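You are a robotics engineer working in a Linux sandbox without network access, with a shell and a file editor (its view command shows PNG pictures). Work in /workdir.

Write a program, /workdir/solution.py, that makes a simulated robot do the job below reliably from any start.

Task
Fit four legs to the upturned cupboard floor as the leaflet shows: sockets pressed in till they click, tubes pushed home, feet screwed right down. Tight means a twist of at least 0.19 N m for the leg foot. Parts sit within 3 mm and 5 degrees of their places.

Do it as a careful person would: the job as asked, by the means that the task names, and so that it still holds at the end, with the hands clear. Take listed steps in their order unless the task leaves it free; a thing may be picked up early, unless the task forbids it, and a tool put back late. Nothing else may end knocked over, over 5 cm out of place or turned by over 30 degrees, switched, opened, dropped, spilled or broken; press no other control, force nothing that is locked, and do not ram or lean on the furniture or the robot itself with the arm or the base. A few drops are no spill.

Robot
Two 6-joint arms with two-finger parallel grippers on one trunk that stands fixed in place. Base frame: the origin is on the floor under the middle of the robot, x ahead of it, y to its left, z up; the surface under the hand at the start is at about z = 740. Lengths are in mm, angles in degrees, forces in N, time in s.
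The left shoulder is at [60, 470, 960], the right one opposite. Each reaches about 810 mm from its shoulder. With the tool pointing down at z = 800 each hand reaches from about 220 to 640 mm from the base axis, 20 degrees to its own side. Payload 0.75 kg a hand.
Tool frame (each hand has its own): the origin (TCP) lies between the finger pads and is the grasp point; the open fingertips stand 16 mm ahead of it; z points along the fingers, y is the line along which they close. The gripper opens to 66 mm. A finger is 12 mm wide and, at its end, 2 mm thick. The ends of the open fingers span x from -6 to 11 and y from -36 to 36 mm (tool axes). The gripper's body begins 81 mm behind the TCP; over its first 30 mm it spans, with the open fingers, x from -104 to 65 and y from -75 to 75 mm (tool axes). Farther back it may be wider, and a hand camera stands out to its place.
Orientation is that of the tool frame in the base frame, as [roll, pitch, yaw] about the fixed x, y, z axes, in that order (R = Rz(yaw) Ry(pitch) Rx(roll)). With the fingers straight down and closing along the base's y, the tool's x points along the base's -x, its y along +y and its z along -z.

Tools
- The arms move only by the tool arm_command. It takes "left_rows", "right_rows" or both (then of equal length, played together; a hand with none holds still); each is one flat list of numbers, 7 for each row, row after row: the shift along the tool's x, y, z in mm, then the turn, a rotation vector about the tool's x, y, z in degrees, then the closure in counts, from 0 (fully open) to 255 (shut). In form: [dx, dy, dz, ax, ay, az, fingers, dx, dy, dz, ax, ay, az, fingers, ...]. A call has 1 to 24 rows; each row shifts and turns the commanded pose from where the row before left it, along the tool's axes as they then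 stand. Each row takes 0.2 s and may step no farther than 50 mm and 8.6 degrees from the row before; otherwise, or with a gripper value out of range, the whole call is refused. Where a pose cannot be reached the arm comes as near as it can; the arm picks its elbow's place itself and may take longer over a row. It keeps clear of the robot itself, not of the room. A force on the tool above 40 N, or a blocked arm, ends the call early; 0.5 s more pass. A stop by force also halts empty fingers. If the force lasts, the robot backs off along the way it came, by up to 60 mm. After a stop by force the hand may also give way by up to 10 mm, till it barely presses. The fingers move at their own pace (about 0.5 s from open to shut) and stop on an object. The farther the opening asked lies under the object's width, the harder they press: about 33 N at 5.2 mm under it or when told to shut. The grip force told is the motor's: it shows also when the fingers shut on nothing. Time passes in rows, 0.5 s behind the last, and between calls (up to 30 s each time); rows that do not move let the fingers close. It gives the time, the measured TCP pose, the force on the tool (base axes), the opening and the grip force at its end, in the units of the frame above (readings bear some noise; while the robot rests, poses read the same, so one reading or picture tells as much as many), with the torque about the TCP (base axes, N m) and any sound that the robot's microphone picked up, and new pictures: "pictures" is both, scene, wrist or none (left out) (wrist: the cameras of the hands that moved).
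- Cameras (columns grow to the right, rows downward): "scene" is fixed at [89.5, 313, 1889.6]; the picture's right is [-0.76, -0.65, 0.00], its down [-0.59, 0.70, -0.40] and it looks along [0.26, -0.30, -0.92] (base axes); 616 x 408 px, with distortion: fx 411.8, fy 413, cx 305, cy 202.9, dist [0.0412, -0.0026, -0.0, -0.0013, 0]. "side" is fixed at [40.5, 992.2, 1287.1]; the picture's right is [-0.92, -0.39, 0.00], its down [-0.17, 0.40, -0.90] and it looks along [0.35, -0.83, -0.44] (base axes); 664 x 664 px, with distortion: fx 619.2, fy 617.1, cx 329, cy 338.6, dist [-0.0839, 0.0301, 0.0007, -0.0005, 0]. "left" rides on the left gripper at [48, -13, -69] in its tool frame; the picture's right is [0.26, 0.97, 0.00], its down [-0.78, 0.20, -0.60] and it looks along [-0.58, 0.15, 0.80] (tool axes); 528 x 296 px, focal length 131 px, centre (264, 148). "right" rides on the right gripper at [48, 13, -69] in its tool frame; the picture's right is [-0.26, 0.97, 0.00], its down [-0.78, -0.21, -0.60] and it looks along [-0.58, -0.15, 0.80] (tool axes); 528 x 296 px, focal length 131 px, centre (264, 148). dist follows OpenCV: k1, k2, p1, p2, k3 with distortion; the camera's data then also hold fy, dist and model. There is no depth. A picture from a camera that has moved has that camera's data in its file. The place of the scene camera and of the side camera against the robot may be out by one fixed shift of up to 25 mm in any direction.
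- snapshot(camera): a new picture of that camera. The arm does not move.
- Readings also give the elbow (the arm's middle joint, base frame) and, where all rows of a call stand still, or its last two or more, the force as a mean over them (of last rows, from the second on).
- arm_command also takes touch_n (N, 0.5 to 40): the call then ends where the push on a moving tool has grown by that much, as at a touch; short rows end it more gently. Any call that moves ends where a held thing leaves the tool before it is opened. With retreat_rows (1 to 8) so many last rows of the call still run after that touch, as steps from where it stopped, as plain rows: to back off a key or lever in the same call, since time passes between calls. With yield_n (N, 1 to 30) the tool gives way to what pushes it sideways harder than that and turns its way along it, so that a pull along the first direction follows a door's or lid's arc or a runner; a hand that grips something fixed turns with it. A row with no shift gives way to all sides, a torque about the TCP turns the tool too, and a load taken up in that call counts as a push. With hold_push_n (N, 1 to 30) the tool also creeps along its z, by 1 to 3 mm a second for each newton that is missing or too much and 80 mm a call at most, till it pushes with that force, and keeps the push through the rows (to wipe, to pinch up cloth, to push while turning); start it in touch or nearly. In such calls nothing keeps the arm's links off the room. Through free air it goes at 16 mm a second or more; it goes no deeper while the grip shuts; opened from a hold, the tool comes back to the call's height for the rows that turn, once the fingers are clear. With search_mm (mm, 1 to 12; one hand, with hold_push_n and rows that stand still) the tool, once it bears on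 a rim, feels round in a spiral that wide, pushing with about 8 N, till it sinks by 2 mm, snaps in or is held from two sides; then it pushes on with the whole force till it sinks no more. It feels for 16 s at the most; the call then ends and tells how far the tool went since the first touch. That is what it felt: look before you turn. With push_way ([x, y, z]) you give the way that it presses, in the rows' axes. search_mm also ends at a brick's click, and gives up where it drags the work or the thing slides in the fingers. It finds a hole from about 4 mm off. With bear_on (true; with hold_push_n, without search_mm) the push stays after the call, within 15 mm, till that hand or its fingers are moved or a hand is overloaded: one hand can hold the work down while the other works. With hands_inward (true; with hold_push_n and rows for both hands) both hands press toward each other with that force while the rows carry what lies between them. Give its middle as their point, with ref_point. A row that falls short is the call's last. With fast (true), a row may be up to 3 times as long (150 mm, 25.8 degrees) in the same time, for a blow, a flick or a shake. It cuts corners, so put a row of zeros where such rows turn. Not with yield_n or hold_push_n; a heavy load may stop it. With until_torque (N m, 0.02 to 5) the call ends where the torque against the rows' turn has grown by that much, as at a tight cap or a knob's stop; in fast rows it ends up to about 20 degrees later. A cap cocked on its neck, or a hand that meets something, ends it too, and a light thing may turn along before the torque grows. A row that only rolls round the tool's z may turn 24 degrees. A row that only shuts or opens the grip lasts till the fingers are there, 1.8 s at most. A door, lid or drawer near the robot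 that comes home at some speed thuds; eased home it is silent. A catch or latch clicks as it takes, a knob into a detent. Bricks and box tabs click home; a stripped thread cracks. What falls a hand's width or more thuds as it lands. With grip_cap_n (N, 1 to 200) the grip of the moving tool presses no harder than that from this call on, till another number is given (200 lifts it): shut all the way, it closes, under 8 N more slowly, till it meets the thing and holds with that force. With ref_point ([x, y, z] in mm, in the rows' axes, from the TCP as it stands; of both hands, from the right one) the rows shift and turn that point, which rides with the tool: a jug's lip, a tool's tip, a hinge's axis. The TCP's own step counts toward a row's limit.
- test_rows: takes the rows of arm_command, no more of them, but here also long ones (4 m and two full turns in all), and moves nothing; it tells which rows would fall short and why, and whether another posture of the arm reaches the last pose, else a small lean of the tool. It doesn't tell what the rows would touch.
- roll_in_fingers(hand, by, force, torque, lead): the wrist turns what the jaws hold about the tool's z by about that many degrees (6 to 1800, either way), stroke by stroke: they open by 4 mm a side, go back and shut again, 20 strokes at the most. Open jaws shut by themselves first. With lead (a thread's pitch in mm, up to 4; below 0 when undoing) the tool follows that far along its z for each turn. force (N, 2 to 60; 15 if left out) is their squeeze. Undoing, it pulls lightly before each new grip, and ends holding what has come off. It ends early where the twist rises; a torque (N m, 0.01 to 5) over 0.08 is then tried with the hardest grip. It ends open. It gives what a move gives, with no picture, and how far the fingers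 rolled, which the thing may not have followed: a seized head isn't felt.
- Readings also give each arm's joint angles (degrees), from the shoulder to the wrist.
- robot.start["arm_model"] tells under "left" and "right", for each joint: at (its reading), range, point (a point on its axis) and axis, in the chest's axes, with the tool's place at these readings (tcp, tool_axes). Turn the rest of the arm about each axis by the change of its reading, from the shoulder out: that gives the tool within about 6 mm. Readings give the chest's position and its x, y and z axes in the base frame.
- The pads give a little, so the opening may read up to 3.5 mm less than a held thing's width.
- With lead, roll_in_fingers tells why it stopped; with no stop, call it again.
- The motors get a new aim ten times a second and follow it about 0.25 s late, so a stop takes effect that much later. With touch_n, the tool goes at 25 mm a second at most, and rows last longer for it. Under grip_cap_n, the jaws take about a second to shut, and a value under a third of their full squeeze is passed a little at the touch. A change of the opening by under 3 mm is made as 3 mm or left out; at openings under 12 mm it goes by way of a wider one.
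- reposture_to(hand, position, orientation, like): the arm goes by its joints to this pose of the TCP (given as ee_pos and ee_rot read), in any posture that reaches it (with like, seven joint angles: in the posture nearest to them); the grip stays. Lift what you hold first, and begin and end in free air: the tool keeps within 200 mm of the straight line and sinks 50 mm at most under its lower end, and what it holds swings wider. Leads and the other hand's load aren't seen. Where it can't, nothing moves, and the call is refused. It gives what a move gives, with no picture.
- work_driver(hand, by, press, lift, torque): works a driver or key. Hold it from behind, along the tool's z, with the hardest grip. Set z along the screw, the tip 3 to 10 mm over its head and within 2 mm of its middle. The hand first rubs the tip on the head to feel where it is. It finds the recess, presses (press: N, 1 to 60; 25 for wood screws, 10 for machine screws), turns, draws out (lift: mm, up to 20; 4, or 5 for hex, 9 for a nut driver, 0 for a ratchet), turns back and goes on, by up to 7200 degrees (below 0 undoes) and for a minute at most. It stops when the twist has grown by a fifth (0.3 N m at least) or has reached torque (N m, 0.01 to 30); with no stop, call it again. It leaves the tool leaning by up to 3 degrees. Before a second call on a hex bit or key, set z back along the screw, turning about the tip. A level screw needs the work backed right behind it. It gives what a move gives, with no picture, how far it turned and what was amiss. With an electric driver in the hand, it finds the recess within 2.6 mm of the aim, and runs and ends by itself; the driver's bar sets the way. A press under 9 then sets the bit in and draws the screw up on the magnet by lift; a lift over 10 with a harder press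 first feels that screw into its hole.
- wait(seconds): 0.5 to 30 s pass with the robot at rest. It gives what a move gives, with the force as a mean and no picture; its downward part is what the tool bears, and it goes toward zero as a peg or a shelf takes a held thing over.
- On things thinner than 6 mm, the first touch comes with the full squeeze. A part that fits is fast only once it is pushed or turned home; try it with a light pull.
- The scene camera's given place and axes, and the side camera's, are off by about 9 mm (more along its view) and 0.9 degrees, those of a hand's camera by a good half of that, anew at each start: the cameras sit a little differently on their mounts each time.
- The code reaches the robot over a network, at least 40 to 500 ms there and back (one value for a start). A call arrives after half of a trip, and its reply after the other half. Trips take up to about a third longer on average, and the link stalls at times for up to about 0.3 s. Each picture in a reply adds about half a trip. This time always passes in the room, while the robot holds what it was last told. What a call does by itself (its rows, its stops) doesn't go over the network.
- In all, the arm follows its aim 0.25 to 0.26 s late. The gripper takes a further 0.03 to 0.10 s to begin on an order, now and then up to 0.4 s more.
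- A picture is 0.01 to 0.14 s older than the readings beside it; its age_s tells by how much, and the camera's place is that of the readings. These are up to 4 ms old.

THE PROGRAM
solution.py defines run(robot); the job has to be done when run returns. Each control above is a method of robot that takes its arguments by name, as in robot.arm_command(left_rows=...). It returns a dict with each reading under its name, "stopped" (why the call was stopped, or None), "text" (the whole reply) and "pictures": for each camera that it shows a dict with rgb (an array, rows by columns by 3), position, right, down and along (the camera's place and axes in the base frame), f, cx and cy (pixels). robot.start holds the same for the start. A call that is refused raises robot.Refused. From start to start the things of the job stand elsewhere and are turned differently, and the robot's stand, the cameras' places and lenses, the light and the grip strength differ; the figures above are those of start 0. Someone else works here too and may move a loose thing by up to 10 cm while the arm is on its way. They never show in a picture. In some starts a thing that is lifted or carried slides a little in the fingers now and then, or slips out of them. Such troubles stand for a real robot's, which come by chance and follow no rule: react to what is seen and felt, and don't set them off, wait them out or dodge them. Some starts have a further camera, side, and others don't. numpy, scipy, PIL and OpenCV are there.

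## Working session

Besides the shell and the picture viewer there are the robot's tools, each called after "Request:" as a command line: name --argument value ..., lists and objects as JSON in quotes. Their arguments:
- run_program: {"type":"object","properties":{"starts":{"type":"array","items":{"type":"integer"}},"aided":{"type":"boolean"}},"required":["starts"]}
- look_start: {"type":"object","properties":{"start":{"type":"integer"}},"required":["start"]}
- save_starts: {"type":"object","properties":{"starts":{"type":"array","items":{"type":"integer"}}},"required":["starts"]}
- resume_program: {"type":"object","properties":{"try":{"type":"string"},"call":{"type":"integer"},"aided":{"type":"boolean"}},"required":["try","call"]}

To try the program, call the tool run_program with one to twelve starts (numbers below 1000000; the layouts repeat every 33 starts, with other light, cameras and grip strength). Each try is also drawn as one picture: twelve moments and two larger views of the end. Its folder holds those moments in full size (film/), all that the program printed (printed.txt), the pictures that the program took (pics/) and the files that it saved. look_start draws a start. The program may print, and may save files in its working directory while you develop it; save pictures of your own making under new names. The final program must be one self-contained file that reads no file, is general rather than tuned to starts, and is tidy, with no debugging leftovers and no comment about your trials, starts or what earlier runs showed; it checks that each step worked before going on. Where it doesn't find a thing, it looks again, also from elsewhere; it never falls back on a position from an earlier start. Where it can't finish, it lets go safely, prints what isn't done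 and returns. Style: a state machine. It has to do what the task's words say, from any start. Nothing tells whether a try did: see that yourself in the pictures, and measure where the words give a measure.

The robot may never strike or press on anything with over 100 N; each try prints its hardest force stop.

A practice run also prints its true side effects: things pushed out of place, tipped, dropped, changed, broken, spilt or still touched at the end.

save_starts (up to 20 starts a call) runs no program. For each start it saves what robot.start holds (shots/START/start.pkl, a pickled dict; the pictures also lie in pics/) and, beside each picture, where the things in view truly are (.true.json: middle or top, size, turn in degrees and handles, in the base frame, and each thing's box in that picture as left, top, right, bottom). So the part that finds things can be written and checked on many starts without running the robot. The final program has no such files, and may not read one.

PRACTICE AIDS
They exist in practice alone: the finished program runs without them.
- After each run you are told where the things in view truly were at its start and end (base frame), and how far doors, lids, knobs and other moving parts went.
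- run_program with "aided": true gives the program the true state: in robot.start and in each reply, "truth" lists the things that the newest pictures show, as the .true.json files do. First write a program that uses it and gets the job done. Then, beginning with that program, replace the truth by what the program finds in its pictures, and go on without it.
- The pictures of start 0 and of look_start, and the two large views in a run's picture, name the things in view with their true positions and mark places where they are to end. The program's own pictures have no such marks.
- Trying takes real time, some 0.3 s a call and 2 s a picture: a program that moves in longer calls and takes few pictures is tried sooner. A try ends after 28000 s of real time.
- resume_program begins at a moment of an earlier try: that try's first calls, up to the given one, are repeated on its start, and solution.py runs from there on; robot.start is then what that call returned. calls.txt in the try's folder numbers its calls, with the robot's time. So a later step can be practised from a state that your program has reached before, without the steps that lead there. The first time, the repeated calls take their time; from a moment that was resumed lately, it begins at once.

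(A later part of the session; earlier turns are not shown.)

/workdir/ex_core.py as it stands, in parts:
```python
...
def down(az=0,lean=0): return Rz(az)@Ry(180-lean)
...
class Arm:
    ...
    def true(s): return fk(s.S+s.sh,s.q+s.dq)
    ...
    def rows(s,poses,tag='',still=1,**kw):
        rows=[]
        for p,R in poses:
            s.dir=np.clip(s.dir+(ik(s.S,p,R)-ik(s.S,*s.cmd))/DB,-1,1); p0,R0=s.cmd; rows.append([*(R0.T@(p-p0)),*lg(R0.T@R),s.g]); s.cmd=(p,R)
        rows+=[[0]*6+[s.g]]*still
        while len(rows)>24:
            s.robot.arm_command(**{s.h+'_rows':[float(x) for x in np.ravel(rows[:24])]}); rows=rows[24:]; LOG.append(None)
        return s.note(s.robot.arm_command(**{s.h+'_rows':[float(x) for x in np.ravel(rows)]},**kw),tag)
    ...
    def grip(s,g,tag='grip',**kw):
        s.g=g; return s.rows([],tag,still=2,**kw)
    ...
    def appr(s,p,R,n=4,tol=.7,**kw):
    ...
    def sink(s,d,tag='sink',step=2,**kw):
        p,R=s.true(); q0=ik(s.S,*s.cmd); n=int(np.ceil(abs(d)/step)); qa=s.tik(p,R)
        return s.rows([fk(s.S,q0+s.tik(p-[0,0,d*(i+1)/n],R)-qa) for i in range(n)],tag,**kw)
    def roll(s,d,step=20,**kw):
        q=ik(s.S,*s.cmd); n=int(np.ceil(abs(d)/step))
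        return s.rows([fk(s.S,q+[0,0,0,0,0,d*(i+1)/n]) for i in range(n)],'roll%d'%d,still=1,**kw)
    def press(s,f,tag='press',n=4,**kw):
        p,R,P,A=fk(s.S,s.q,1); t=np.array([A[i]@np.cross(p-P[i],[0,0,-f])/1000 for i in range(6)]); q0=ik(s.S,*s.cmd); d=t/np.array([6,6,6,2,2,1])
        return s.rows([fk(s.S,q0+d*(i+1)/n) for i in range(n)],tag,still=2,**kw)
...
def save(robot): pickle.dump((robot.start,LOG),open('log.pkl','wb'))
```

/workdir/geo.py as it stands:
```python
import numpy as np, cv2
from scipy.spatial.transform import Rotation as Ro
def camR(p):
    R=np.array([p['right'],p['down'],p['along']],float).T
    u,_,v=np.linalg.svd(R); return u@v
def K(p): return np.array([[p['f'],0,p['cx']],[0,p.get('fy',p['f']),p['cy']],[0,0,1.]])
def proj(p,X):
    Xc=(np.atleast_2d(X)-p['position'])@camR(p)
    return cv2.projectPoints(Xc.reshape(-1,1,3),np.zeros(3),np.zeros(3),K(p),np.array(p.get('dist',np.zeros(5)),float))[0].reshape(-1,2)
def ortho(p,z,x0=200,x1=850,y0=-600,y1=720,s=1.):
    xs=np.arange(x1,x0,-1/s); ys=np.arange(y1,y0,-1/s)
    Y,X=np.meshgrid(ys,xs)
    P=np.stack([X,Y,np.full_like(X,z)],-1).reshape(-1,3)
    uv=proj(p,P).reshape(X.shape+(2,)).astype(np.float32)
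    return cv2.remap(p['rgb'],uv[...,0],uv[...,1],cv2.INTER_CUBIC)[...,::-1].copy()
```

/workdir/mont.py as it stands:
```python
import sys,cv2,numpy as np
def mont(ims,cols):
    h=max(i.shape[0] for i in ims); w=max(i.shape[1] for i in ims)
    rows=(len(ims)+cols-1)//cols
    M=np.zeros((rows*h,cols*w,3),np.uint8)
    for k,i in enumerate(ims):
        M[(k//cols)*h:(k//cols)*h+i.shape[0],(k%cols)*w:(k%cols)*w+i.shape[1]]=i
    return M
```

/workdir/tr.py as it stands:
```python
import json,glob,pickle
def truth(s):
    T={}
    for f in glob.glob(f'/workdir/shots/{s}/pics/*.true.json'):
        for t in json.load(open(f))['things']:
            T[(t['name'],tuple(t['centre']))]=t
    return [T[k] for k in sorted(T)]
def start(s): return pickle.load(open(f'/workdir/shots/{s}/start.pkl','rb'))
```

View /workdir/start0/pics/000_scene.png

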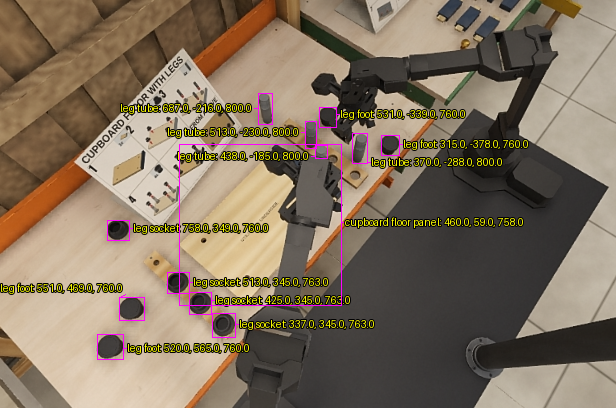

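View /workdir/start0/pics/000_side.png

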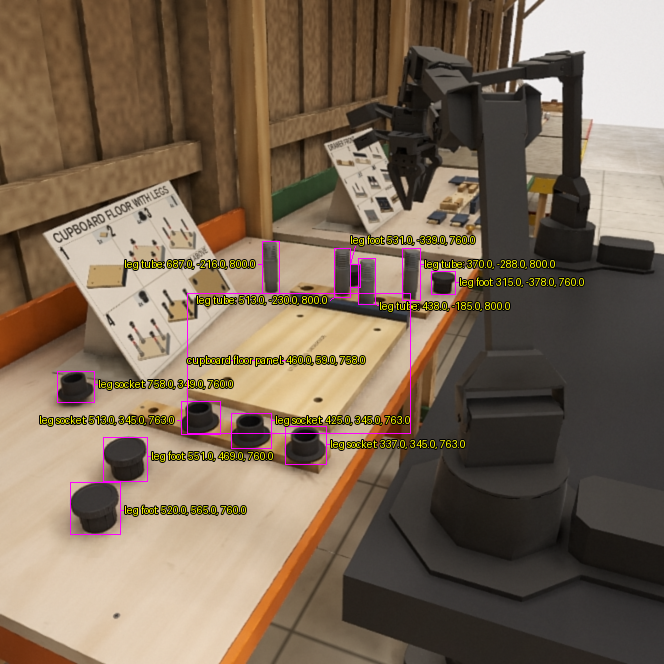

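```bash
cd /workdir && cat runs/010_start0/printed.txt | cut -c1-260; ls runs/010_start0; cat runs/008_start0/printed.txt | cut -c1-220 | tail -40
```

```text
1 l roll-240 t246 P 361.9 219.3 910.5 z 0.1 -0.4 F -0.6 -0.2 0.8 M 0.04 0.07 -0.10 q6 -118.8 e6 -0.3 gap 66.0  
      tube 361,221,823 y-4 t0 763-883 | sock 361,221,765 y-111 t0 745-786 | foot 361,221,889 y-168 t0 868-909 | pane 451,68,758 y-88 t0 740-776
2 l grip t248 P 361.8 219.1 910.4 z 0.1 -0.4 F -0.2 0.3 0.9 M 0.07 -0.07 0.00 q6 -118.8 e6 -0.3 gap 54.5  
3 l sink t249 P 361.9 219.0 910.4 z 0.1 -0.5 F 0.3 0.8 2.9 M 0.23 0.09 0.00 q6 -118.7 e6 -0.4 gap 54.5  
4 l roll120 t251 P 361.6 219.9 909.8 z 0.0 -0.3 F -0.9 1.4 4.7 M 0.27 0.16 0.07 q6 0.6 e6 0.3 gap 54.5  
5 l roll120 t253 P 360.1 221.2 908.6 z -0.2 0.1 F 0.6 1.0 7.1 M 0.47 0.50 0.12 q6 120.6 e6 0.2 gap 54.5  
      tube 360,220,823 y-68 t2 763-884 | sock 361,221,765 y-111 t0 745-786 | foot 358,220,887 y-47 t2 865-909 | pane 451,68,758 y-88 t0 740-776
6 l grip t255 P 361.1 219.3 908.7 z 0.1 -0.3 F -1.9 1.3 1.9 M 0.08 0.03 0.02 q6 120.6 e6 0.3 gap 66.0  
7 l roll-240 t258 P 360.9 218.9 908.4 z 0.1 -0.4 F -1.7 1.4 0.5 M 0.06 0.06 -0.10 q6 -118.6 e6 -0.5 gap 66.0  
8 l grip t260 P 361.0 218.8 908.4 z 0.0 -0.5 F -0.6 0.3 2.3 M 0.14 0.03 -0.09 q6 -118.6 e6 -0.5 gap 53.8  
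9 l sink t261 P 361.0 219.0 908.3 z 0.0 -0.5 F -0.5 0.2 6.7 M 0.36 0.27 -0.09 q6 -118.6 e6 -0.5 gap 53.8  
10 l roll120 t263 P 360.9 220.9 907.3 z -0.1 -0.1 F -1.3 1.6 6.0 M 0.37 0.21 0.07 q6 0.5 e6 0.3 gap 53.8  
11 l roll120 t265 P 361.0 221.2 906.8 z -0.1 -0.1 F 0.3 1.0 6.0 M 0.33 0.50 0.10 q6 120.1 e6 0.7 gap 53.8  
      tube 360,220,823 y-134 t2 763-884 | sock 361,221,765 y-111 t0 745-786 | foot 359,220,885 y74 t2 864-907 | pane 451,68,758 y-88 t0 740-776
12 l grip t267 P 360.6 221.6 906.7 z -0.4 0.0 F -2.9 1.7 -0.2 M -0.02 -0.09 0.04 q6 120.2 e6 0.7 gap 65.8  
13 l roll-240 t270 P 362.0 218.7 905.5 z 0.2 -0.5 F 2.0 -1.1 0.5 M -0.09 -0.04 -0.05 q6 -118.6 e6 -0.5 gap 65.8  
14 l grip t272 P 361.6 219.1 905.5 z 0.0 -0.5 F -1.2 1.2 1.3 M -0.16 -0.20 -0.11 q6 -118.8 e6 -0.3 gap 54.1  
15 l sink t273 P 361.7 219.0 905.4 z 0.1 -0.5 F -0.5 1.1 5.3 M 0.20 0.11 -0.08 q6 -118.9 e6 -0.2 gap 54.1  
16 l roll120 t275 P 360.9 219.7 904.5 z -0.0 -0.2 F -2.4 2.7 3.5 M 0.16 -0.03 0.06 q6 0.6 e6 0.3 gap 54.1  
17 l roll120 t277 P 359.8 221.6 903.6 z -0.3 0.3 F -1.3 2.2 6.5 M 0.46 0.51 0.15 q6 120.0 e6 0.9 gap 54.1  
      tube 359,220,823 y167 t2 763-884 | sock 361,221,765 y-111 t0 745-786 | foot 357,220,883 y-165 t2 862-905 | pane 451,68,758 y-88 t0 740-776
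18 l grip t279 P 361.3 219.6 903.4 z 0.2 -0.3 F -1.6 1.6 2.5 M 0.09 0.03 0.02 q6 120.4 e6 0.5 gap 66.0  
19 l roll-240 t282 P 361.8 218.6 902.5 z 0.2 -0.4 F 0.0 1.2 0.8 M 0.09 0.06 -0.13 q6 -118.8 e6 -0.3 gap 66.0  
20 l grip t284 P 361.6 218.7 902.4 z 0.1 -0.4 F -2.7 2.4 1.2 M -0.14 -0.22 0.08 q6 -118.9 e6 -0.2 gap 54.2  
21 l sink t285 P 361.7 218.6 902.3 z 0.1 -0.4 F -3.6 2.4 4.1 M 0.12 0.02 0.06 q6 -118.9 e6 -0.2 gap 54.2  
22 l roll120 t287 P 361.9 219.9 901.5 z 0.0 -0.3 F 1.6 0.1 5.7 M 0.37 0.15 0.09 q6 0.8 e6 0.1 gap 54.2  
23 l roll120 t289 P 360.0 221.1 900.6 z -0.4 0.1 F -3.6 2.9 6.3 M 0.39 0.51 0.15 q6 120.2 e6 0.7 gap 54.2  
      tube 359,220,823 y114 t3 763-884 | sock 361,221,765 y-111 t0 745-786 | foot 357,220,881 y-44 t3 859-903 | pane 451,68,758 y-88 t0 740-776
24 l grip t291 P 360.8 219.6 900.5 z -0.2 -0.3 F -2.8 2.3 2.1 M 0.10 0.04 0.06 q6 120.7 e6 0.2 gap 66.0  
25 l roll-240 t294 P 361.6 219.3 900.2 z 0.2 -0.3 F 1.4 0.3 1.9 M 0.08 0.08 -0.14 q6 -119.1 e6 -0.0 gap 66.0  
26 l grip t296 P 361.6 219.1 900.1 z 0.2 -0.4 F 0.8 -0.3 2.6 M 0.15 0.04 -0.03 q6 -119.0 e6 -0.1 gap 53.8  
27 l sink t297 P 361.7 219.0 900.0 z 0.2 -0.4 F 1.4 -0.6 5.6 M 0.30 0.22 -0.05 q6 -119.0 e6 -0.1 gap 53.8  
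28 l roll120 t299 P 361.3 220.0 899.7 z 0.1 -0.2 F -1.7 1.1 6.6 M 0.35 0.22 0.08 q6 0.5 e6 0.4 gap 53.8  
29 l roll120 t301 P 359.7 221.2 898.5 z -0.3 0.1 F -3.6 3.2 5.5 M 0.41 0.46 0.14 q6 120.1 e6 0.8 gap 53.8  
      tube 360,220,823 y44 t2 763-884 | sock 361,221,765 y-111 t0 745-786 | foot 358,220,879 y77 t2 857-901 | pane 451,68,758 y-88 t0 740-776
30 l grip t302 P 361.2 219.5 898.3 z -0.0 -0.4 F -2.2 1.8 2.5 M 0.12 0.04 0.10 q6 120.6 e6 0.3 gap 65.8  
31 l roll-240 t306 P 361.5 219.0 898.0 z 0.2 -0.4 F 0.0 0.1 2.3 M 0.03 0.12 -0.09 q6 -118.8 e6 -0.3 gap 65.8  
32 l grip t308 P 361.2 219.2 898.1 z 0.1 -0.4 F -2.5 2.5 0.9 M -0.10 -0.27 0.05 q6 -119.0 e6 -0.1 gap 54.4  
33 l sink t309 P 361.5 218.6 897.9 z 0.1 -0.5 F -0.4 0.5 5.7 M 0.27 0.21 0.00 q6 -119.0 e6 -0.1 gap 54.4  
34 l roll120 t311 P 361.2 220.2 897.2 z 0.1 -0.2 F -3.4 1.7 6.2 M 0.27 0.07 0.07 q6 0.7 e6 0.2 gap 54.4  
35 l roll120 t313 P 360.5 221.6 897.2 z -0.2 0.1 F -0.8 0.3 8.4 M 0.50 0.52 0.14 q6 120.3 e6 0.6 gap 54.4  
      tube 360,220,823 y-131 t2 762-884 | sock 361,221,765 y-112 t0 745-786 | foot 358,220,878 y-163 t2 857-900 | pane 451,68,758 y-88 t0 740-776
36 l grip t314 P 362.7 218.9 897.1 z 0.4 -0.7 F 0.6 -0.5 4.1 M 0.11 0.05 0.08 q6 120.7 e6 0.2 gap 66.0  
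37 l roll-240 t318 P 361.5 219.1 895.1 z 0.1 -0.4 F -2.5 2.7 0.4 M -0.06 -0.09 -0.07 q6 -118.8 e6 -0.3 gap 66.0  
calls.txt
film
film.png
log.pkl
pics
printed.txt
solution.py
      leg tube [361.0, 221.0, 823.0] 7.0 0 [763.0, 883.0]
      cupboard floor panel [451.0, 68.0, 758.0] -88.0 0 [740.0, 776.0]
22 l press t184 P [ 360.20  222.80  866.20] z [ 0.01 -0.03] F [-3.13  2.33  0.38] M [ 0.19  0.09  0.06] gap 32.2  
23 l grip t185 P [ 361.10  222.60  866.20] z [ 0.29 -0.00] F [-0.61  0.92  0.76] M [ 0.04  0.09 -0.05] gap 66.0  
24 l sink t187 P [ 358.60  224.50  927.90] z [-0.73  0.65] F [ 0.60  0.10 -5.30] M [-0.05 -0.06 -0.10] gap 66.0  
      cupboard floor panel [451.0, 68.0, 758.0] -88.0 0 [740.0, 776.0]
25 l  t190 P [ 542.90  468.90  951.40] z [-0.07 -0.75] F [-12.30   0.00  -1.70] M [ 0.04 -0.08  0.03] gap 66.0  
26 l  t192 P [ 549.60  468.00  835.60] z [ 0.64 -0.91] F [ 0.80  0.00  3.10] M [ 0.04  0.14  0.00] gap 66.0  
27 l pre t193 P [ 553.90  472.70  823.20] z [ 1.02  0.46] F [-10.20  -0.90   1.20] M [-0.06  0.11  0.00] gap 66.0  
28 l appr t195 P [ 551.60  468.50  805.20] z [ 0.23  0.03] F [ 1.20 -0.60  3.50] M [-0.04 -0.04 -0.10] gap 66.0  
29 l appr t197 P [ 547.50  470.10  803.30] z [-0.86 -0.08] F [-6.40  0.90  2.10] M [-0.01 -0.04 -0.06] gap 66.0  
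30 l appr t200 P [ 553.50  468.80  807.30] z [ 0.74  0.03] F [ 1.10  0.60  2.50] M [ 0.02  0.13 -0.11] gap 66.0  
31 l appr t202 P [ 551.80  468.10  804.40] z [ 0.04 -0.07] F [ 2.60  1.00  2.30] M [ 0.04  0.10 -0.04] gap 66.0  
32 l sink t204 P [ 551.80  467.70  782.50] z [-0.06 -0.02] F [ 1.10 -0.20  3.00] M [ 0.05  0.11 -0.05] gap 66.0  
      leg foot [551.0, 469.0, 760.0] -7.0 0 [740.0, 781.0]
      cupboard floor panel [451.0, 68.0, 758.0] -88.0 0 [740.0, 776.0]
33 l grip t206 P [ 551.60  467.60  782.00] z [-0.06 -0.02] F [ 1.11  0.53  2.92] M [ 0.06  0.09 -0.03] gap 54.2  
      leg foot [551.0, 467.0, 761.0] -7.0 0 [740.0, 781.0]
      cupboard floor panel [451.0, 68.0, 758.0] -88.0 0 [740.0, 776.0]
34 l sink t208 P [ 546.40  468.30  933.30] z [-2.36  0.02] F [ 0.30 -0.50 -4.80] M [ 0.06 -0.09 -0.09] gap 54.2  
      leg foot [545.0, 467.0, 912.0] -7.0 2 [890.0, 934.0]
35 l  t211 P [ 361.50  222.20  949.10] z [-0.15  0.10] F [ 7.30 -5.80 -1.50] M [ 0.00  0.07 -0.05] gap 54.2  
36 l pre t212 P [ 364.90  222.40  951.60] z [ 1.42 -0.67] F [ 8.30 -6.80  0.50] M [-0.01  0.12 -0.09] gap 54.2  
37 l appr t214 P [ 362.70  221.80  941.00] z [ 1.49 -0.76] F [ 0.90 -1.00  3.70] M [ 0.13  0.05  0.06] gap 54.2  
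38 l appr t216 P [ 360.60  220.10  931.30] z [-0.74  0.17] F [-0.70  0.90  1.90] M [-0.01  0.05  0.11] gap 54.2  
39 l appr t219 P [ 362.60  221.50  933.70] z [ 0.70 -0.13] F [ 0.20 -0.60  2.80] M [ 0.09  0.07  0.04] gap 54.2  
40 l appr t221 P [ 361.80  220.20  931.20] z [-0.03  0.09] F [ 1.70 -0.80  2.60] M [ 0.11  0.03  0.04] gap 54.2  
41 l look t222 P [ 361.70  220.30  930.50] z [-0.11  0.16] F [-0.52  0.48  1.95] M [ 0.07  0.00  0.08] gap 54.1  
      leg foot [361.0, 220.0, 908.0] -48.0 0 [887.0, 928.0]
      cupboard floor panel [451.0, 68.0, 758.0] -88.0 0 [740.0, 776.0]
42 l sink t224 P [ 361.40  220.30  927.40] z [-0.04  0.09] F [ 0.83 -0.40  3.33] M [ 0.09  0.03  0.07] gap 54.1  
43 l sink t225 P [ 361.00  220.50  923.60] z [-0.04  0.08] F [ 1.14 -0.82  2.87] M [ 0.11  0.05  0.08] gap 54.1  
44 l sink t227 P [ 361.00  220.60  920.10] z [-0.05  0.07] F [ 0.80 -0.86  3.29] M [ 0.11  0.05  0.06] gap 54.1  
45 l sink t228 P [ 360.70  220.40  915.90] z [-0.05  0.06] F [ 0.67 -0.65  2.77] M [ 0.10  0.05  0.08] gap 54.1  
46 l sink t230 P [ 361.50  220.80  912.60] z [ 0.08  0.07] F [ 1.20 -0.11  5.06] M [ 0.23  0.05  0.08] gap 54.1  
47 l sink t231 P [ 362.60  219.80  912.40] z [ 0.39 -0.19] F [ 1.10 -0.24 11.00] M [ 0.26  0.18  0.07] gap 54.2  
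48 l look t232 P [ 362.70  219.70  912.40] z [ 0.39 -0.19] F [ 1.30 -0.11 11.57] M [ 0.29  0.14  0.05] gap 54.2  
      leg tube [361.0, 220.0, 823.0] 8.0 1 [762.0, 883.0]
      leg foot [362.0, 219.0, 890.0] -48.0 1 [869.0, 911.0]
      cupboard floor panel [451.0, 68.0, 758.0] -88.0 0 [740.0, 776.0]
```

```bash
cd /workdir && python3 -c "
import pickle,cv2,numpy as np
from geo import *
from tr import *
from mont import *
# rectify leaflet from side/scene cameras of many starts
import json
for s in [0,1,2]:
    print([ (t['name'],t['centre'],t.get('size'),t['yaw'],t.get('tilt')) for t in truth(s) if 'leg' not in t['name']])
d=json.load(open('shots/0/pics/000_scene.true.json')); print({k:v for k,v in d.items() if k!='things'}); print(d['things'][0]); print(d['things'][-1])
s,L=pickle.load(open('runs/003_start0/log.pkl','rb'))
for i,l in enumerate(L):
    if l and l[1]!='cal': print(i+1,l[0],l[1],l[2].round(),list(l[4].get('pictures',{})))
"; ls v pics
```

```text
[('cupboard floor panel', [460.0, 59.0, 758.0], [422.0, 260.0, 36.0], -90.0, 0)]
[('cupboard floor panel', [460.0, 59.0, 758.0], [422.0, 260.0, 36.0], -90.0, 0), ('leaflet', [750.0, 19.0, 873.0], [420.0, 193.0, 265.0], -100.0, 0)]
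[('cupboard floor panel', [460.0, 59.0, 758.0], [422.0, 260.0, 36.0], -90.0, 0)]
{'time_s': 0.0}
{'name': 'leg tube', 'centre': [370.0, -288.0, 800.0], 'size': [34.0, 34.0, 120.0], 'yaw': -32.0, 'tilt': 0, 'foot_top_z': [740.0, 860.0], 'box': [352, 133, 367, 163]}
{'name': 'cupboard floor panel', 'centre': [460.0, 59.0, 758.0], 'size': [422.0, 260.0, 36.0], 'yaw': -90.0, 'tilt': 0, 'foot_top_z': [740.0, 776.0], 'box': [179, 144, 341, 305]}
1 left zero [ 284.   52. 1064.] []
2 left zero [ 284.   52. 1064.] []
3 left zero [ 284.   52. 1064.] []
4 right  [ 330. -330. 1050.] []
5 left  [380. 200. 950.] ['scene', 'left']
6 left zero [380. 200. 950.] []
7 left zero [380. 200. 950.] []
8 left step [382. 200. 950.] []
9 left step [384. 200. 950.] []
10 left step [386. 200. 950.] []
11 left step [388. 200. 950.] []
12 left step [386. 200. 950.] []
13 left step [384. 200. 950.] []
14 left step [382. 200. 950.] []
15 left step [380. 200. 950.] []
16 left step [380. 202. 950.] []
17 left step [380. 204. 950.] []
18 left step [380. 206. 950.] []
19 left step [380. 208. 950.] []
20 left step [380. 206. 950.] []
21 left step [380. 204. 950.] []
22 left step [380. 202. 950.] []
23 left step [380. 200. 950.] []
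24 left step [380. 200. 952.] []
25 left step [380. 200. 954.] []
26 left step [380. 200. 956.] []
27 left step [380. 200. 958.] []
28 left step [380. 200. 956.] []
29 left step [380. 200. 954.] []
30 left step [380. 200. 952.] []
31 left step [380. 200. 950.] []
46 left above [337. 345. 930.] []
47 left sock [337. 345. 830.] ['left']
48 left above [337. 345. 930.] []
49 left sock [690. 349. 880.] ['left']
50 left sock [720. 349. 820.] ['left']
51 left sock [690. 349. 900.] []
52 left foot [500. 565. 900.] []
53 left foot [490. 560. 830.] ['left']
54 left foot [490. 560. 950.] []
55 left park [ 330.  450. 1050.] ['scene', 'left']
70 right tube [ 370. -288.  950.] ['right']
71 right tube [ 370. -288.  890.] ['right']
72 right tube [ 370. -288.  950.] []
73 right tube [ 640. -230.  950.] []
74 right tube [ 660. -225.  890.] ['right']
75 right tube [ 640. -230.  980.] []
76 right park [ 330. -450. 1050.] ['scene', 'right']
pics:

v:
a.png
b.png
sc0.png
sc1.png
sc2.png
```

```bash
cd /workdir && cat > leaf.py <<'E'
import pickle,cv2,numpy as np
from geo import *
from tr import *
from mont import *
ims=[]
for s in range(33):
    T=[t for t in truth(s) if t['name']=='leaflet']
    if not T: continue
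    t=T[0]; st=start(s)
    for cam in ['scene','side']:
        p=st['pictures'][cam]
        a=np.radians(t['yaw']); u=np.array([np.cos(a),np.sin(a),0]); n=np.array([-u[1],u[0],0]); n*=np.sign(n[0])
        c=np.array(t['centre']); v=(n*193+np.array([0,0,265.])); v/=np.linalg.norm(v)
        U,V=np.meshgrid(np.arange(-240,240,.5),np.arange(190,-190,-.5))
        P=c+U[...,None]*u+V[...,None]*v
        uv=proj(p,P.reshape(-1,3)).reshape(U.shape+(2,)).astype(np.float32)
        im=cv2.remap(p['rgb'],uv[...,0],uv[...,1],cv2.INTER_CUBIC)[...,::-1].copy()
        area=cv2.contourArea(np.array([uv[0,0],uv[0,-1],uv[-1,-1],uv[-1,0]]))
        ims.append((area,s,cam,im))
ims.sort(key=lambda x:-x[0]); print([(int(a),s,c) for a,s,c,_ in ims[:10]])
cv2.imwrite('v/a.png',mont([i[3] for i in ims[:2]],2))
E
python3 leaf.py
```

```text
[(45404, 24, 'side'), (45162, 20, 'side'), (40800, 7, 'side'), (31724, 24, 'scene'), (29330, 1, 'side'), (27719, 20, 'scene'), (27290, 18, 'side'), (24560, 18, 'scene'), (16991, 7, 'scene'), (16635, 1, 'scene')]
```

View /workdir/v/a.png

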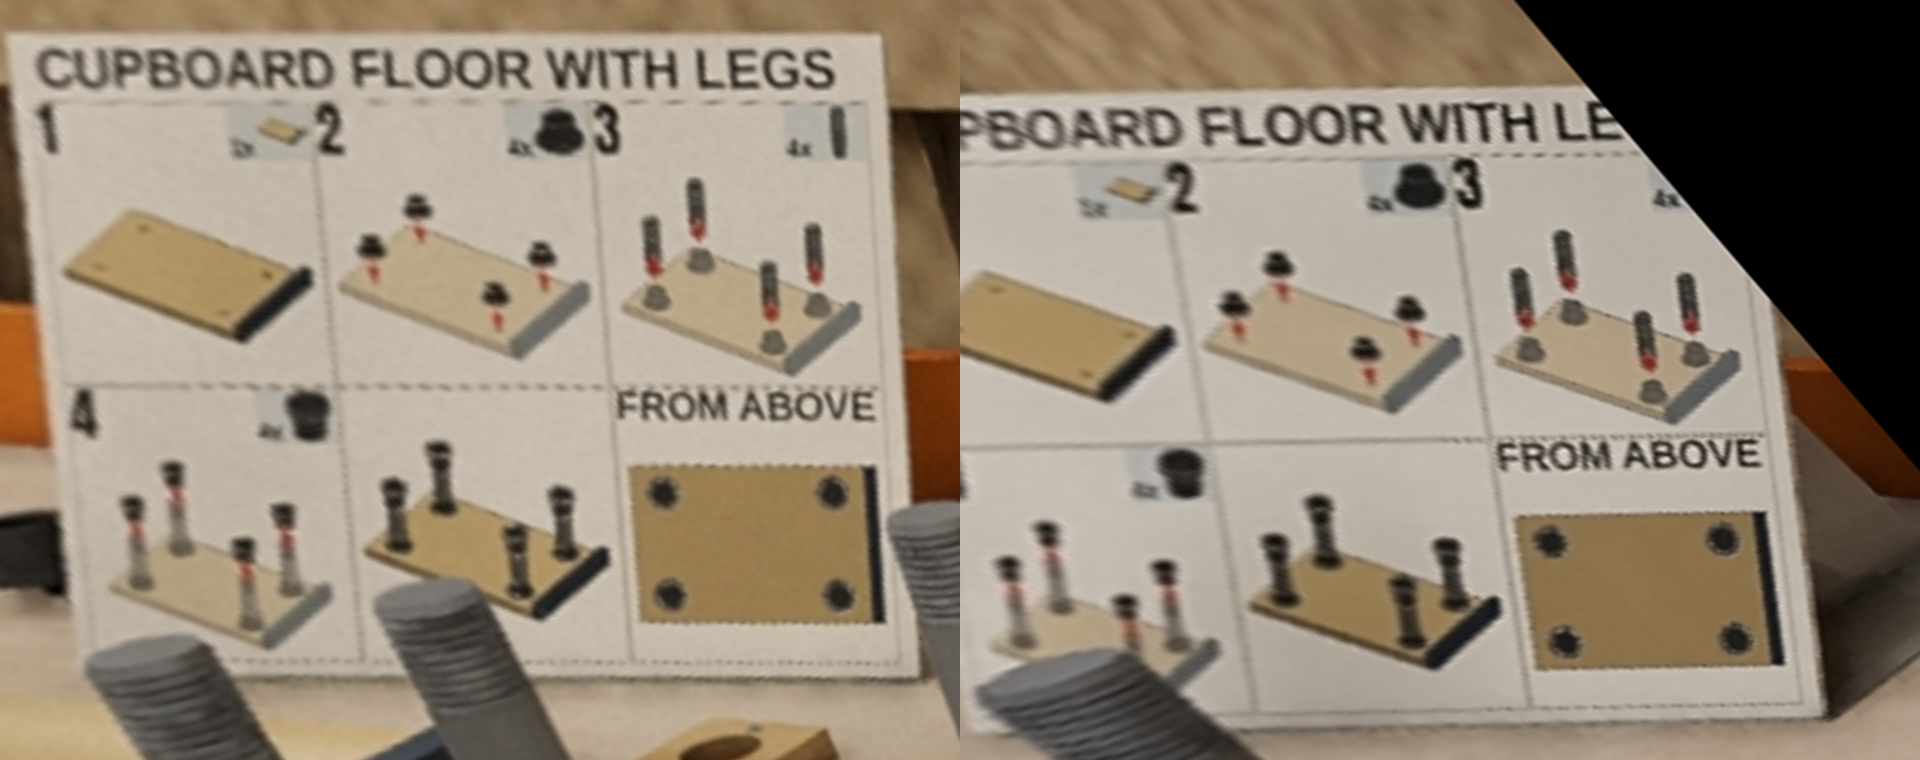

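```bash
cd /workdir && tail -5 runs/010_start0/calls.txt | cut -c1-200; cat runs/008_start0/printed.txt | cut -c1-200 | head -62 | grep -v cupboard; cat ex_core.py > solution.py; cat >> solution.py <<'E'
def run(robot):
    try: main(robot)
    finally: save(robot)
def main(robot):
    a=Arm(robot,'left'); b=Arm(robot,'right'); W=dict(pictures='wrist'); a.g=0
    a.sink(-3); a.grip(255,**W); a.sink(2.5,still=0); a.roll(120,**W); a.roll(120,**W); a.grip(0); a.roll(-240)
    a.grip(255,**W)
    for i in range(4):
        a.press(10,**W)
    a.roll(60,**W); a.roll(60,**W)
    a.press(-35,**W)
    for i in range(6):
        a.sink(-3,**W)
E
```

```text
175 308.6 s arm_command
176 310.7 s arm_command
177 312.8 s arm_command
178 314.2 s arm_command
179 317.5 s arm_command
1 l pre t149 P [ 366.40  225.80  919.60] z [ 1.51 -0.84] F [ 4.30 -4.00 -0.40] M [ 0.00  0.09  0.03] gap 32.2  
2 l appr t151 P [ 360.50  222.40  906.80] z [ 1.13 -0.57] F [ 1.00 -0.30  2.80] M [ 0.10  0.07 -0.05] gap 32.2  
3 l appr t154 P [ 359.50  222.60  895.80] z [-0.06 -0.25] F [ 1.30  1.20  1.70] M [ 0.06  0.06 -0.10] gap 32.2  
4 l appr t156 P [ 360.30  223.20  896.70] z [ 0.12  0.11] F [ 1.20 -0.50  2.90] M [ 0.06  0.10 -0.10] gap 32.2  
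5 l look t157 P [ 360.00  223.10  895.90] z [ 0.05  0.17] F [ 0.32  0.48  2.26] M [ 0.03 -0.02 -0.07] gap 32.2  
      leg tube [361.0, 221.0, 853.0] 7.0 1 [792.0, 913.0]
6 l sink t159 P [ 360.60  222.60  892.60] z [ 0.12  0.10] F [ 0.96 -0.34  2.78] M [ 0.10  0.08 -0.05] gap 32.2  
7 l sink t160 P [ 359.80  223.00  888.70] z [ 0.03  0.16] F [ 0.95 -0.23  2.72] M [ 0.11  0.05 -0.02] gap 32.2  
8 l sink t162 P [ 360.00  223.00  886.70] z [ 0.03  0.15] F [ 0.11  0.30  5.51] M [ 0.21  0.14  0.04] gap 32.2  
9 l sink t163 P [ 360.20  223.50  881.60] z [ 0.08  0.22] F [ 1.01  0.08  3.42] M [ 0.19  0.04  0.00] gap 32.2  
10 l sink t164 P [ 360.00  223.40  877.00] z [ 0.00  0.27] F [ 0.48  0.42  2.86] M [ 0.07  0.01 -0.01] gap 32.2  
11 l sink t166 P [ 360.40  223.40  873.60] z [-0.01  0.27] F [ 1.18 -0.11  3.21] M [ 0.15  0.08 -0.03] gap 32.2  
12 l sink t168 P [ 360.30  223.60  869.30] z [-0.01  0.26] F [ 1.15 -0.53  3.27] M [ 0.15  0.04 -0.03] gap 32.2  
13 l sink t169 P [ 360.50  223.40  866.50] z [-0.02  0.25] F [ 0.73 -0.15  6.13] M [ 0.19  0.08  0.05] gap 32.2  
14 l look t170 P [ 360.50  223.40  866.50] z [-0.02  0.25] F [ 0.47 -0.43  6.86] M [ 0.22  0.09  0.04] gap 32.2  
      leg tube [361.0, 221.0, 823.0] 7.0 1 [763.0, 883.0]
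15 l press t172 P [ 360.80  223.10  866.30] z [ 0.13  0.13] F [ 2.45 -1.04 11.34] M [ 0.19 -0.01 -0.06] gap 32.2  
16 l press t174 P [ 360.70  223.00  866.20] z [ 0.27  0.14] F [ 2.96 -1.57 15.24] M [ 0.24  0.04 -0.09] gap 32.2  
17 l press t176 P [ 360.70  223.00  866.20] z [ 0.27  0.14] F [ 2.56 -1.66 18.23] M [ 0.33 -0.09  0.03] gap 32.2  
18 l press t178 P [ 360.50  223.00  866.10] z [ 0.27  0.14] F [-2.61  2.45 19.31] M [-0.03 -0.35 -0.10] gap 32.2  
19 l press t179 P [ 360.60  222.90  866.10] z [ 0.27  0.14] F [ 1.65 -0.46 25.68] M [ 0.26 -0.02 -0.07] gap 32.2  
20 l press t181 P [ 360.40  222.80  866.00] z [ 0.21  0.06] F [-2.37  2.21 27.60] M [ 0.03 -0.34  0.00] gap 32.2  
21 l look t182 P [ 360.30  222.80  866.00] z [ 0.13  0.12] F [-4.94  4.09 26.72] M [ 0.01 -0.34  0.01] gap 32.2  
      leg tube [361.0, 221.0, 823.0] 7.0 0 [763.0, 883.0]
22 l press t184 P [ 360.20  222.80  866.20] z [ 0.01 -0.03] F [-3.13  2.33  0.38] M [ 0.19  0.09  0.06] gap 32.2  
23 l grip t185 P [ 361.10  222.60  866.20] z [ 0.29 -0.00] F [-0.61  0.92  0.76] M [ 0.04  0.09 -0.05] gap 66.0  
24 l sink t187 P [ 358.60  224.50  927.90] z [-0.73  0.65] F [ 0.60  0.10 -5.30] M [-0.05 -0.06 -0.10] gap 66.0  
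25 l  t190 P [ 542.90  468.90  951.40] z [-0.07 -0.75] F [-12.30   0.00  -1.70] M [ 0.04 -0.08  0.03] gap 66.0  
26 l  t192 P [ 549.60  468.00  835.60] z [ 0.64 -0.91] F [ 0.80  0.00  3.10] M [ 0.04  0.14  0.00] gap 66.0  
27 l pre t193 P [ 553.90  472.70  823.20] z [ 1.02  0.46] F [-10.20  -0.90   1.20] M [-0.06  0.11  0.00] gap 66.0  
28 l appr t195 P [ 551.60  468.50  805.20] z [ 0.23  0.03] F [ 1.20 -0.60  3.50] M [-0.04 -0.04 -0.10] gap 66.0  
29 l appr t197 P [ 547.50  470.10  803.30] z [-0.86 -0.08] F [-6.40  0.90  2.10] M [-0.01 -0.04 -0.06] gap 66.0  
30 l appr t200 P [ 553.50  468.80  807.30] z [ 0.74  0.03] F [ 1.10  0.60  2.50] M [ 0.02  0.13 -0.11] gap 66.0  
31 l appr t202 P [ 551.80  468.10  804.40] z [ 0.04 -0.07] F [ 2.60  1.00  2.30] M [ 0.04  0.10 -0.04] gap 66.0  
32 l sink t204 P [ 551.80  467.70  782.50] z [-0.06 -0.02] F [ 1.10 -0.20  3.00] M [ 0.05  0.11 -0.05] gap 66.0  
      leg foot [551.0, 469.0, 760.0] -7.0 0 [740.0, 781.0]
33 l grip t206 P [ 551.60  467.60  782.00] z [-0.06 -0.02] F [ 1.11  0.53  2.92] M [ 0.06  0.09 -0.03] gap 54.2  
      leg foot [551.0, 467.0, 761.0] -7.0 0 [740.0, 781.0]
34 l sink t208 P [ 546.40  468.30  933.30] z [-2.36  0.02] F [ 0.30 -0.50 -4.80] M [ 0.06 -0.09 -0.09] gap 54.2  
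      leg foot [545.0, 467.0, 912.0] -7.0 2 [890.0, 934.0]
35 l  t211 P [ 361.50  222.20  949.10] z [-0.15  0.10] F [ 7.30 -5.80 -1.50] M [ 0.00  0.07 -0.05] gap 54.2  
36 l pre t212 P [ 364.90  222.40  951.60] z [ 1.42 -0.67] F [ 8.30 -6.80  0.50] M [-0.01  0.12 -0.09] gap 54.2  
37 l appr t214 P [ 362.70  221.80  941.00] z [ 1.49 -0.76] F [ 0.90 -1.00  3.70] M [ 0.13  0.05  0.06] gap 54.2  
38 l appr t216 P [ 360.60  220.10  931.30] z [-0.74  0.17] F [-0.70  0.90  1.90] M [-0.01  0.05  0.11] gap 54.2  
39 l appr t219 P [ 362.60  221.50  933.70] z [ 0.70 -0.13] F [ 0.20 -0.60  2.80] M [ 0.09  0.07  0.04] gap 54.2  
40 l appr t221 P [ 361.80  220.20  931.20] z [-0.03  0.09] F [ 1.70 -0.80  2.60] M [ 0.11  0.03  0.04] gap 54.2  
41 l look t222 P [ 361.70  220.30  930.50] z [-0.11  0.16] F [-0.52  0.48  1.95] M [ 0.07  0.00  0.08] gap 54.1  
      leg foot [361.0, 220.0, 908.0] -48.0 0 [887.0, 928.0]
42 l sink t224 P [ 361.40  220.30  927.40] z [-0.04  0.09] F [ 0.83 -0.40  3.33] M [ 0.09  0.03  0.07] gap 54.1  
43 l sink t225 P [ 361.00  220.50  923.60] z [-0.04  0.08] F [ 1.14 -0.82  2.87] M [ 0.11  0.05  0.08] gap 54.1  
44 l sink t227 P [ 361.00  220.60  920.10] z [-0.05  0.07] F [ 0.80 -0.86  3.29] M [ 0.11  0.05  0.06] gap 54.1  
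45 l sink t228 P [ 360.70  220.40  915.90] z [-0.05  0.06] F [ 0.67 -0.65  2.77] M [ 0.10  0.05  0.08] gap 54.1  
46 l sink t230 P [ 361.50  220.80  912.60] z [ 0.08  0.07] F [ 1.20 -0.11  5.06] M [ 0.23  0.05  0.08] gap 54.1  
47 l sink t231 P [ 362.60  219.80  912.40] z [ 0.39 -0.19] F [ 1.10 -0.24 11.00] M [ 0.26  0.18  0.07] gap 54.2  
48 l look t232 P [ 362.70  219.70  912.40] z [ 0.39 -0.19] F [ 1.30 -0.11 11.57] M [ 0.29  0.14  0.05] gap 54.2  
```

Request:
resume_program --try "010_start0" --call 179 --aided true

```text
start 0: the program ran to its end; ended at 354 s after 21 calls; force stops 0; side effects: leg foot1 is still touched; picture: runs/011_start0/film.png
truly, at the start (base frame, mm): leg tube middle [370.0, -288.0, 800.0], turned -32.0 degrees; leg tube middle [438.0, -185.0, 800.0], turned 93.0 degrees; leg tube middle [513.0, -230.0, 800.0], turned -90.0 degrees; leg tube middle [687.0, -216.0, 800.0], turned 116.0 degrees; leg socket middle [337.0, 345.0, 763.0], turned -90.0 degrees; leg foot middle [551.0, 469.0, 760.0], turned -7.0 degrees; leg socket middle [425.0, 345.0, 763.0], turned -90.0 degrees; leg foot middle [520.0, 565.0, 760.0], turned -49.0 degrees; leg socket middle [513.0, 345.0, 763.0], turned -90.0 degrees; leg foot middle [315.0, -378.0, 760.0], turned 99.0 degrees; leg socket middle [758.0, 349.0, 760.0], turned 98.0 degrees; leg foot middle [531.0, -339.0, 760.0], turned -80.0 degrees; cupboard floor panel middle [460.0, 59.0, 758.0], turned -90.0 degrees
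truly, at the end (base frame, mm): leg tube middle [360.0, 221.0, 828.0], turned -123.0 degrees; leg tube middle [438.0, -185.0, 800.0], turned 93.0 degrees; leg tube middle [513.0, -230.0, 800.0], turned -90.0 degrees; leg tube middle [687.0, -216.0, 800.0], turned 116.0 degrees; leg socket middle [361.0, 221.0, 765.0], turned -112.0 degrees; leg foot middle [359.0, 221.0, 883.0], turned -163.0 degrees; leg socket middle [425.0, 345.0, 763.0], turned -90.0 degrees; leg foot middle [520.0, 565.0, 760.0], turned -49.0 degrees; leg socket middle [513.0, 345.0, 763.0], turned -90.0 degrees; leg foot middle [315.0, -378.0, 760.0], turned 99.0 degrees; leg socket middle [758.0, 349.0, 760.0], turned 98.0 degrees; leg foot middle [531.0, -339.0, 760.0], turned -80.0 degrees; cupboard floor panel middle [451.0, 68.0, 758.0], turned -88.0 degrees
1 894.5 z 0.1 -0.4 F -0.4 0.7 26.1 M -0.09 -0.22 -0.10 q6 -118.9 e6 0.1 gap 53.8  
      tube 361,221,823 y-11 t0 762-883 | sock 361,221,765 y-112 t0 745-786 | foot 361,221,878 y-43 t0 857-898 | pane 451,68,758 y-88 t0 740-776
13 l roll60 t342 P 359.9 219.9 894.5 z -0.2 -0.2 F -0.7 0.8 27.6 M 0.06 -0.06 0.17 q6 -59.7 e6 0.9 gap 53.8  
      tube 362,221,823 y-64 t1 762-883 | sock 361,221,765 y-112 t0 745-786 | foot 362,220,878 y-102 t1 857-899 | pane 451,68,758 y-88 t0 740-776
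14 l roll60 t344 P 360.7 221.6 894.6 z -0.2 0.0 F 0.6 0.5 30.1 M 0.23 0.14 0.15 q6 0.5 e6 0.7 gap 53.8  
      tube 362,220,823 y-122 t1 762-883 | sock 361,221,765 y-112 t0 745-786 | foot 362,219,878 y-162 t1 857-899 | pane 451,68,758 y-88 t0 740-776
15 l press t346 P 360.5 221.6 895.1 z -0.3 -0.1 F -1.8 1.6 6.6 M -0.06 -0.12 -0.02 q6 1.0 e6 0.2 gap 53.8  
      tube 362,220,823 y-123 t1 762-883 | sock 361,221,765 y-112 t0 745-786 | foot 362,219,878 y-163 t1 857-899 | pane 451,68,758 y-88 t0 740-776
16 l sink t347 P 360.1 221.8 895.3 z -0.4 0.1 F 1.2 -0.5 2.6 M 0.17 0.09 -0.04 q6 0.9 e6 0.3 gap 53.8  
      tube 361,220,823 y-123 t1 763-884 | sock 361,221,765 y-112 t0 745-786 | foot 362,219,878 y-163 t1 857-899 | pane 451,68,758 y-88 t0 740-776
17 l sink t348 P 359.6 222.1 895.4 z -0.6 0.2 F -2.2 2.9 -2.3 M -0.10 -0.23 0.01 q6 0.9 e6 0.3 gap 53.8  
      tube 361,221,823 y-123 t1 763-884 | sock 361,221,765 y-112 t0 745-786 | foot 361,220,878 y-163 t1 857-899 | pane 451,68,758 y-88 t0 740-776
18 l sink t350 P 358.8 222.7 895.5 z -0.8 0.3 F -0.7 0.7 -4.3 M -0.13 -0.27 -0.03 q6 1.0 e6 0.2 gap 53.8  
      tube 361,221,823 y-123 t1 763-884 | sock 361,221,765 y-112 t0 745-786 | foot 361,220,879 y-163 t1 858-899 | pane 451,68,758 y-88 t0 740-776
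19 l sink t351 P 358.8 223.1 897.3 z -1.1 0.5 F -0.2 1.9 -5.4 M -0.10 -0.21 -0.05 q6 1.0 e6 0.2 gap 53.8  
      tube 360,221,825 y-123 t1 765-885 | sock 361,221,765 y-112 t0 745-786 | foot 360,220,880 y-163 t1 859-901 | pane 451,68,758 y-88 t0 740-776
20 l sink t352 P 357.8 223.6 897.6 z -1.3 0.7 F 2.8 -0.7 -6.4 M -0.11 -0.29 -0.01 q6 0.9 e6 0.2 gap 53.8  
      tube 360,221,826 y-123 t1 765-886 | sock 361,221,765 y-112 t0 745-786 | foot 360,221,881 y-163 t0 860-901 | pane 451,68,758 y-88 t0 740-776
21 l sink t354 P 357.7 223.7 899.8 z -1.3 0.7 F 1.3 0.4 -6.3 M -0.12 -0.27 -0.03 q6 0.9 e6 0.3 gap 53.8  
      tube 360,221,828 y-123 t1 767-888 | sock 361,221,765 y-112 t0 745-786 | foot 359,221,883 y-163 t1 862-904 | pane 451,68,758 y-88 t0 740-776
```

```bash
cd /workdir && cat runs/011_start0/printed.txt | cut -c1-220 | head -22
```

```text
1 l sink t319 P 360.2 220.4 895.4 z -0.3 -0.0 F -4.0 3.1 -1.7 M -0.05 -0.09 -0.10 q6 -118.8 e6 -0.0 gap 66.0  
2 l grip t321 P 360.1 219.5 895.4 z -0.3 -0.2 F -0.8 0.8 0.1 M 0.01 0.23 -0.01 q6 -118.8 e6 0.0 gap 54.1  
      tube 361,221,823 y-131 t1 763-883 | sock 361,221,766 y-112 t0 745-786 | foot 360,221,878 y-163 t1 857-899 | pane 451,68,758 y-88 t0 740-776
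3 l sink t322 P 360.1 219.3 895.4 z -0.3 -0.2 F -0.1 1.5 3.0 M 0.23 0.49 -0.03 q6 -118.8 e6 0.1 gap 54.1  
4 l roll120 t324 P 361.3 222.9 895.3 z -0.2 0.3 F -4.4 5.6 2.0 M 0.20 -0.05 0.10 q6 0.3 e6 0.9 gap 54.0  
      tube 362,221,823 y110 t1 763-883 | sock 361,221,765 y-112 t0 745-786 | foot 363,220,878 y78 t1 857-899 | pane 451,68,758 y-88 t0 740-776
5 l roll120 t326 P 362.2 220.4 895.4 z 0.0 -0.4 F 0.6 0.9 1.7 M 0.02 -0.13 0.07 q6 120.7 e6 0.5 gap 54.0  
      tube 361,220,823 y-10 t1 763-884 | sock 361,221,765 y-112 t0 745-786 | foot 360,219,878 y-43 t1 857-900 | pane 451,68,758 y-88 t0 740-776
6 l grip t328 P 362.0 220.2 895.4 z -0.0 -0.4 F 1.0 -0.4 1.1 M 0.01 0.00 0.06 q6 120.9 e6 0.3 gap 66.0  
7 l roll-240 t331 P 362.2 219.4 895.3 z 0.2 -0.3 F 1.5 -1.0 -0.3 M -0.01 -0.09 -0.05 q6 -119.0 e6 0.2 gap 66.0  
8 l grip t333 P 361.8 219.1 895.3 z -0.0 -0.4 F 0.6 -0.3 0.8 M 0.06 -0.09 0.03 q6 -118.9 e6 0.1 gap 53.8  
      tube 362,221,823 y-11 t0 763-883 | sock 361,221,765 y-112 t0 745-786 | foot 362,221,878 y-43 t0 858-899 | pane 451,68,758 y-88 t0 740-776
9 l press t335 P 361.8 219.0 895.0 z 0.0 -0.5 F 2.1 -1.3 8.8 M 0.14 0.07 -0.04 q6 -118.8 e6 0.0 gap 53.8  
      tube 362,221,823 y-11 t0 763-883 | sock 361,221,765 y-112 t0 745-786 | foot 362,221,878 y-43 t0 857-899 | pane 451,68,758 y-88 t0 740-776
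10 l press t336 P 361.8 219.0 894.8 z 0.1 -0.5 F 3.0 -2.1 15.9 M 0.10 0.12 -0.06 q6 -118.9 e6 0.1 gap 53.8  
      tube 362,221,823 y-11 t0 763-883 | sock 361,221,765 y-112 t0 745-786 | foot 362,221,878 y-43 t0 857-899 | pane 451,68,758 y-88 t0 740-776
11 l press t338 P 361.6 219.0 894.7 z 0.2 -0.4 F -1.9 1.5 19.7 M -0.10 -0.28 -0.03 q6 -119.0 e6 0.2 gap 53.8  
      tube 361,221,823 y-11 t0 763-883 | sock 361,221,765 y-112 t0 745-786 | foot 361,221,878 y-43 t0 857-898 | pane 451,68,758 y-88 t0 740-776
12 l press t340 P 361.5 219.1 894.5 z 0.1 -0.4 F -0.4 0.7 26.1 M -0.09 -0.22 -0.10 q6 -118.9 e6 0.1 gap 53.8  
      tube 361,221,823 y-11 t0 762-883 | sock 361,221,765 y-112 t0 745-786 | foot 361,221,878 y-43 t0 857-898 | pane 451,68,758 y-88 t0 740-776
13 l roll60 t342 P 359.9 219.9 894.5 z -0.2 -0.2 F -0.7 0.8 27.6 M 0.06 -0.06 0.17 q6 -59.7 e6 0.9 gap 53.8  
      tube 362,221,823 y-64 t1 762-883 | sock 361,221,765 y-112 t0 745-786 | foot 362,220,878 y-102 t1 857-899 | pane 451,68,758 y-88 t0 740-776
```

```bash
cd /workdir && sed -n '105,114p' runs/008_start0/calls.txt | cut -c1-100; cat ex_core.py > solution.py; cat >> solution.py <<'E'
def run(robot):
    try: main(robot)
    finally: save(robot)
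def main(robot):
    a=Arm(robot,'left'); b=Arm(robot,'right'); W=dict(pictures='wrist'); a.g=0
    a.sink(-45); a.grip(255); p,R=a.true(); R=down(np.degrees(np.arctan2(-R[1,0],-R[0,0])))
    a.appr([360.3,222.8,908],R,**W)
    a.sink(10); a.rows([],'look',**W)
    for i in range(7):
        a.press(9,**W)
        if a.r['stopped']: break
    a.sink(-25); a.grip(0); a.appr([360.3,222.8,905],R); a.sink(38); a.grip(255,**W)
    a.roll(40,**W)
    for i in range(5): a.sink(-4,**W)
E
```

```text
105 177.5 s arm_command
106 179.3 s arm_command
107 181.2 s arm_command
108 182.1 s arm_command
109 184.1 s arm_command
110 185.4 s arm_command
111 187.3 s arm_command
112 190.2 s arm_command
113 191.9 s arm_command
114 192.8 s arm_command
```

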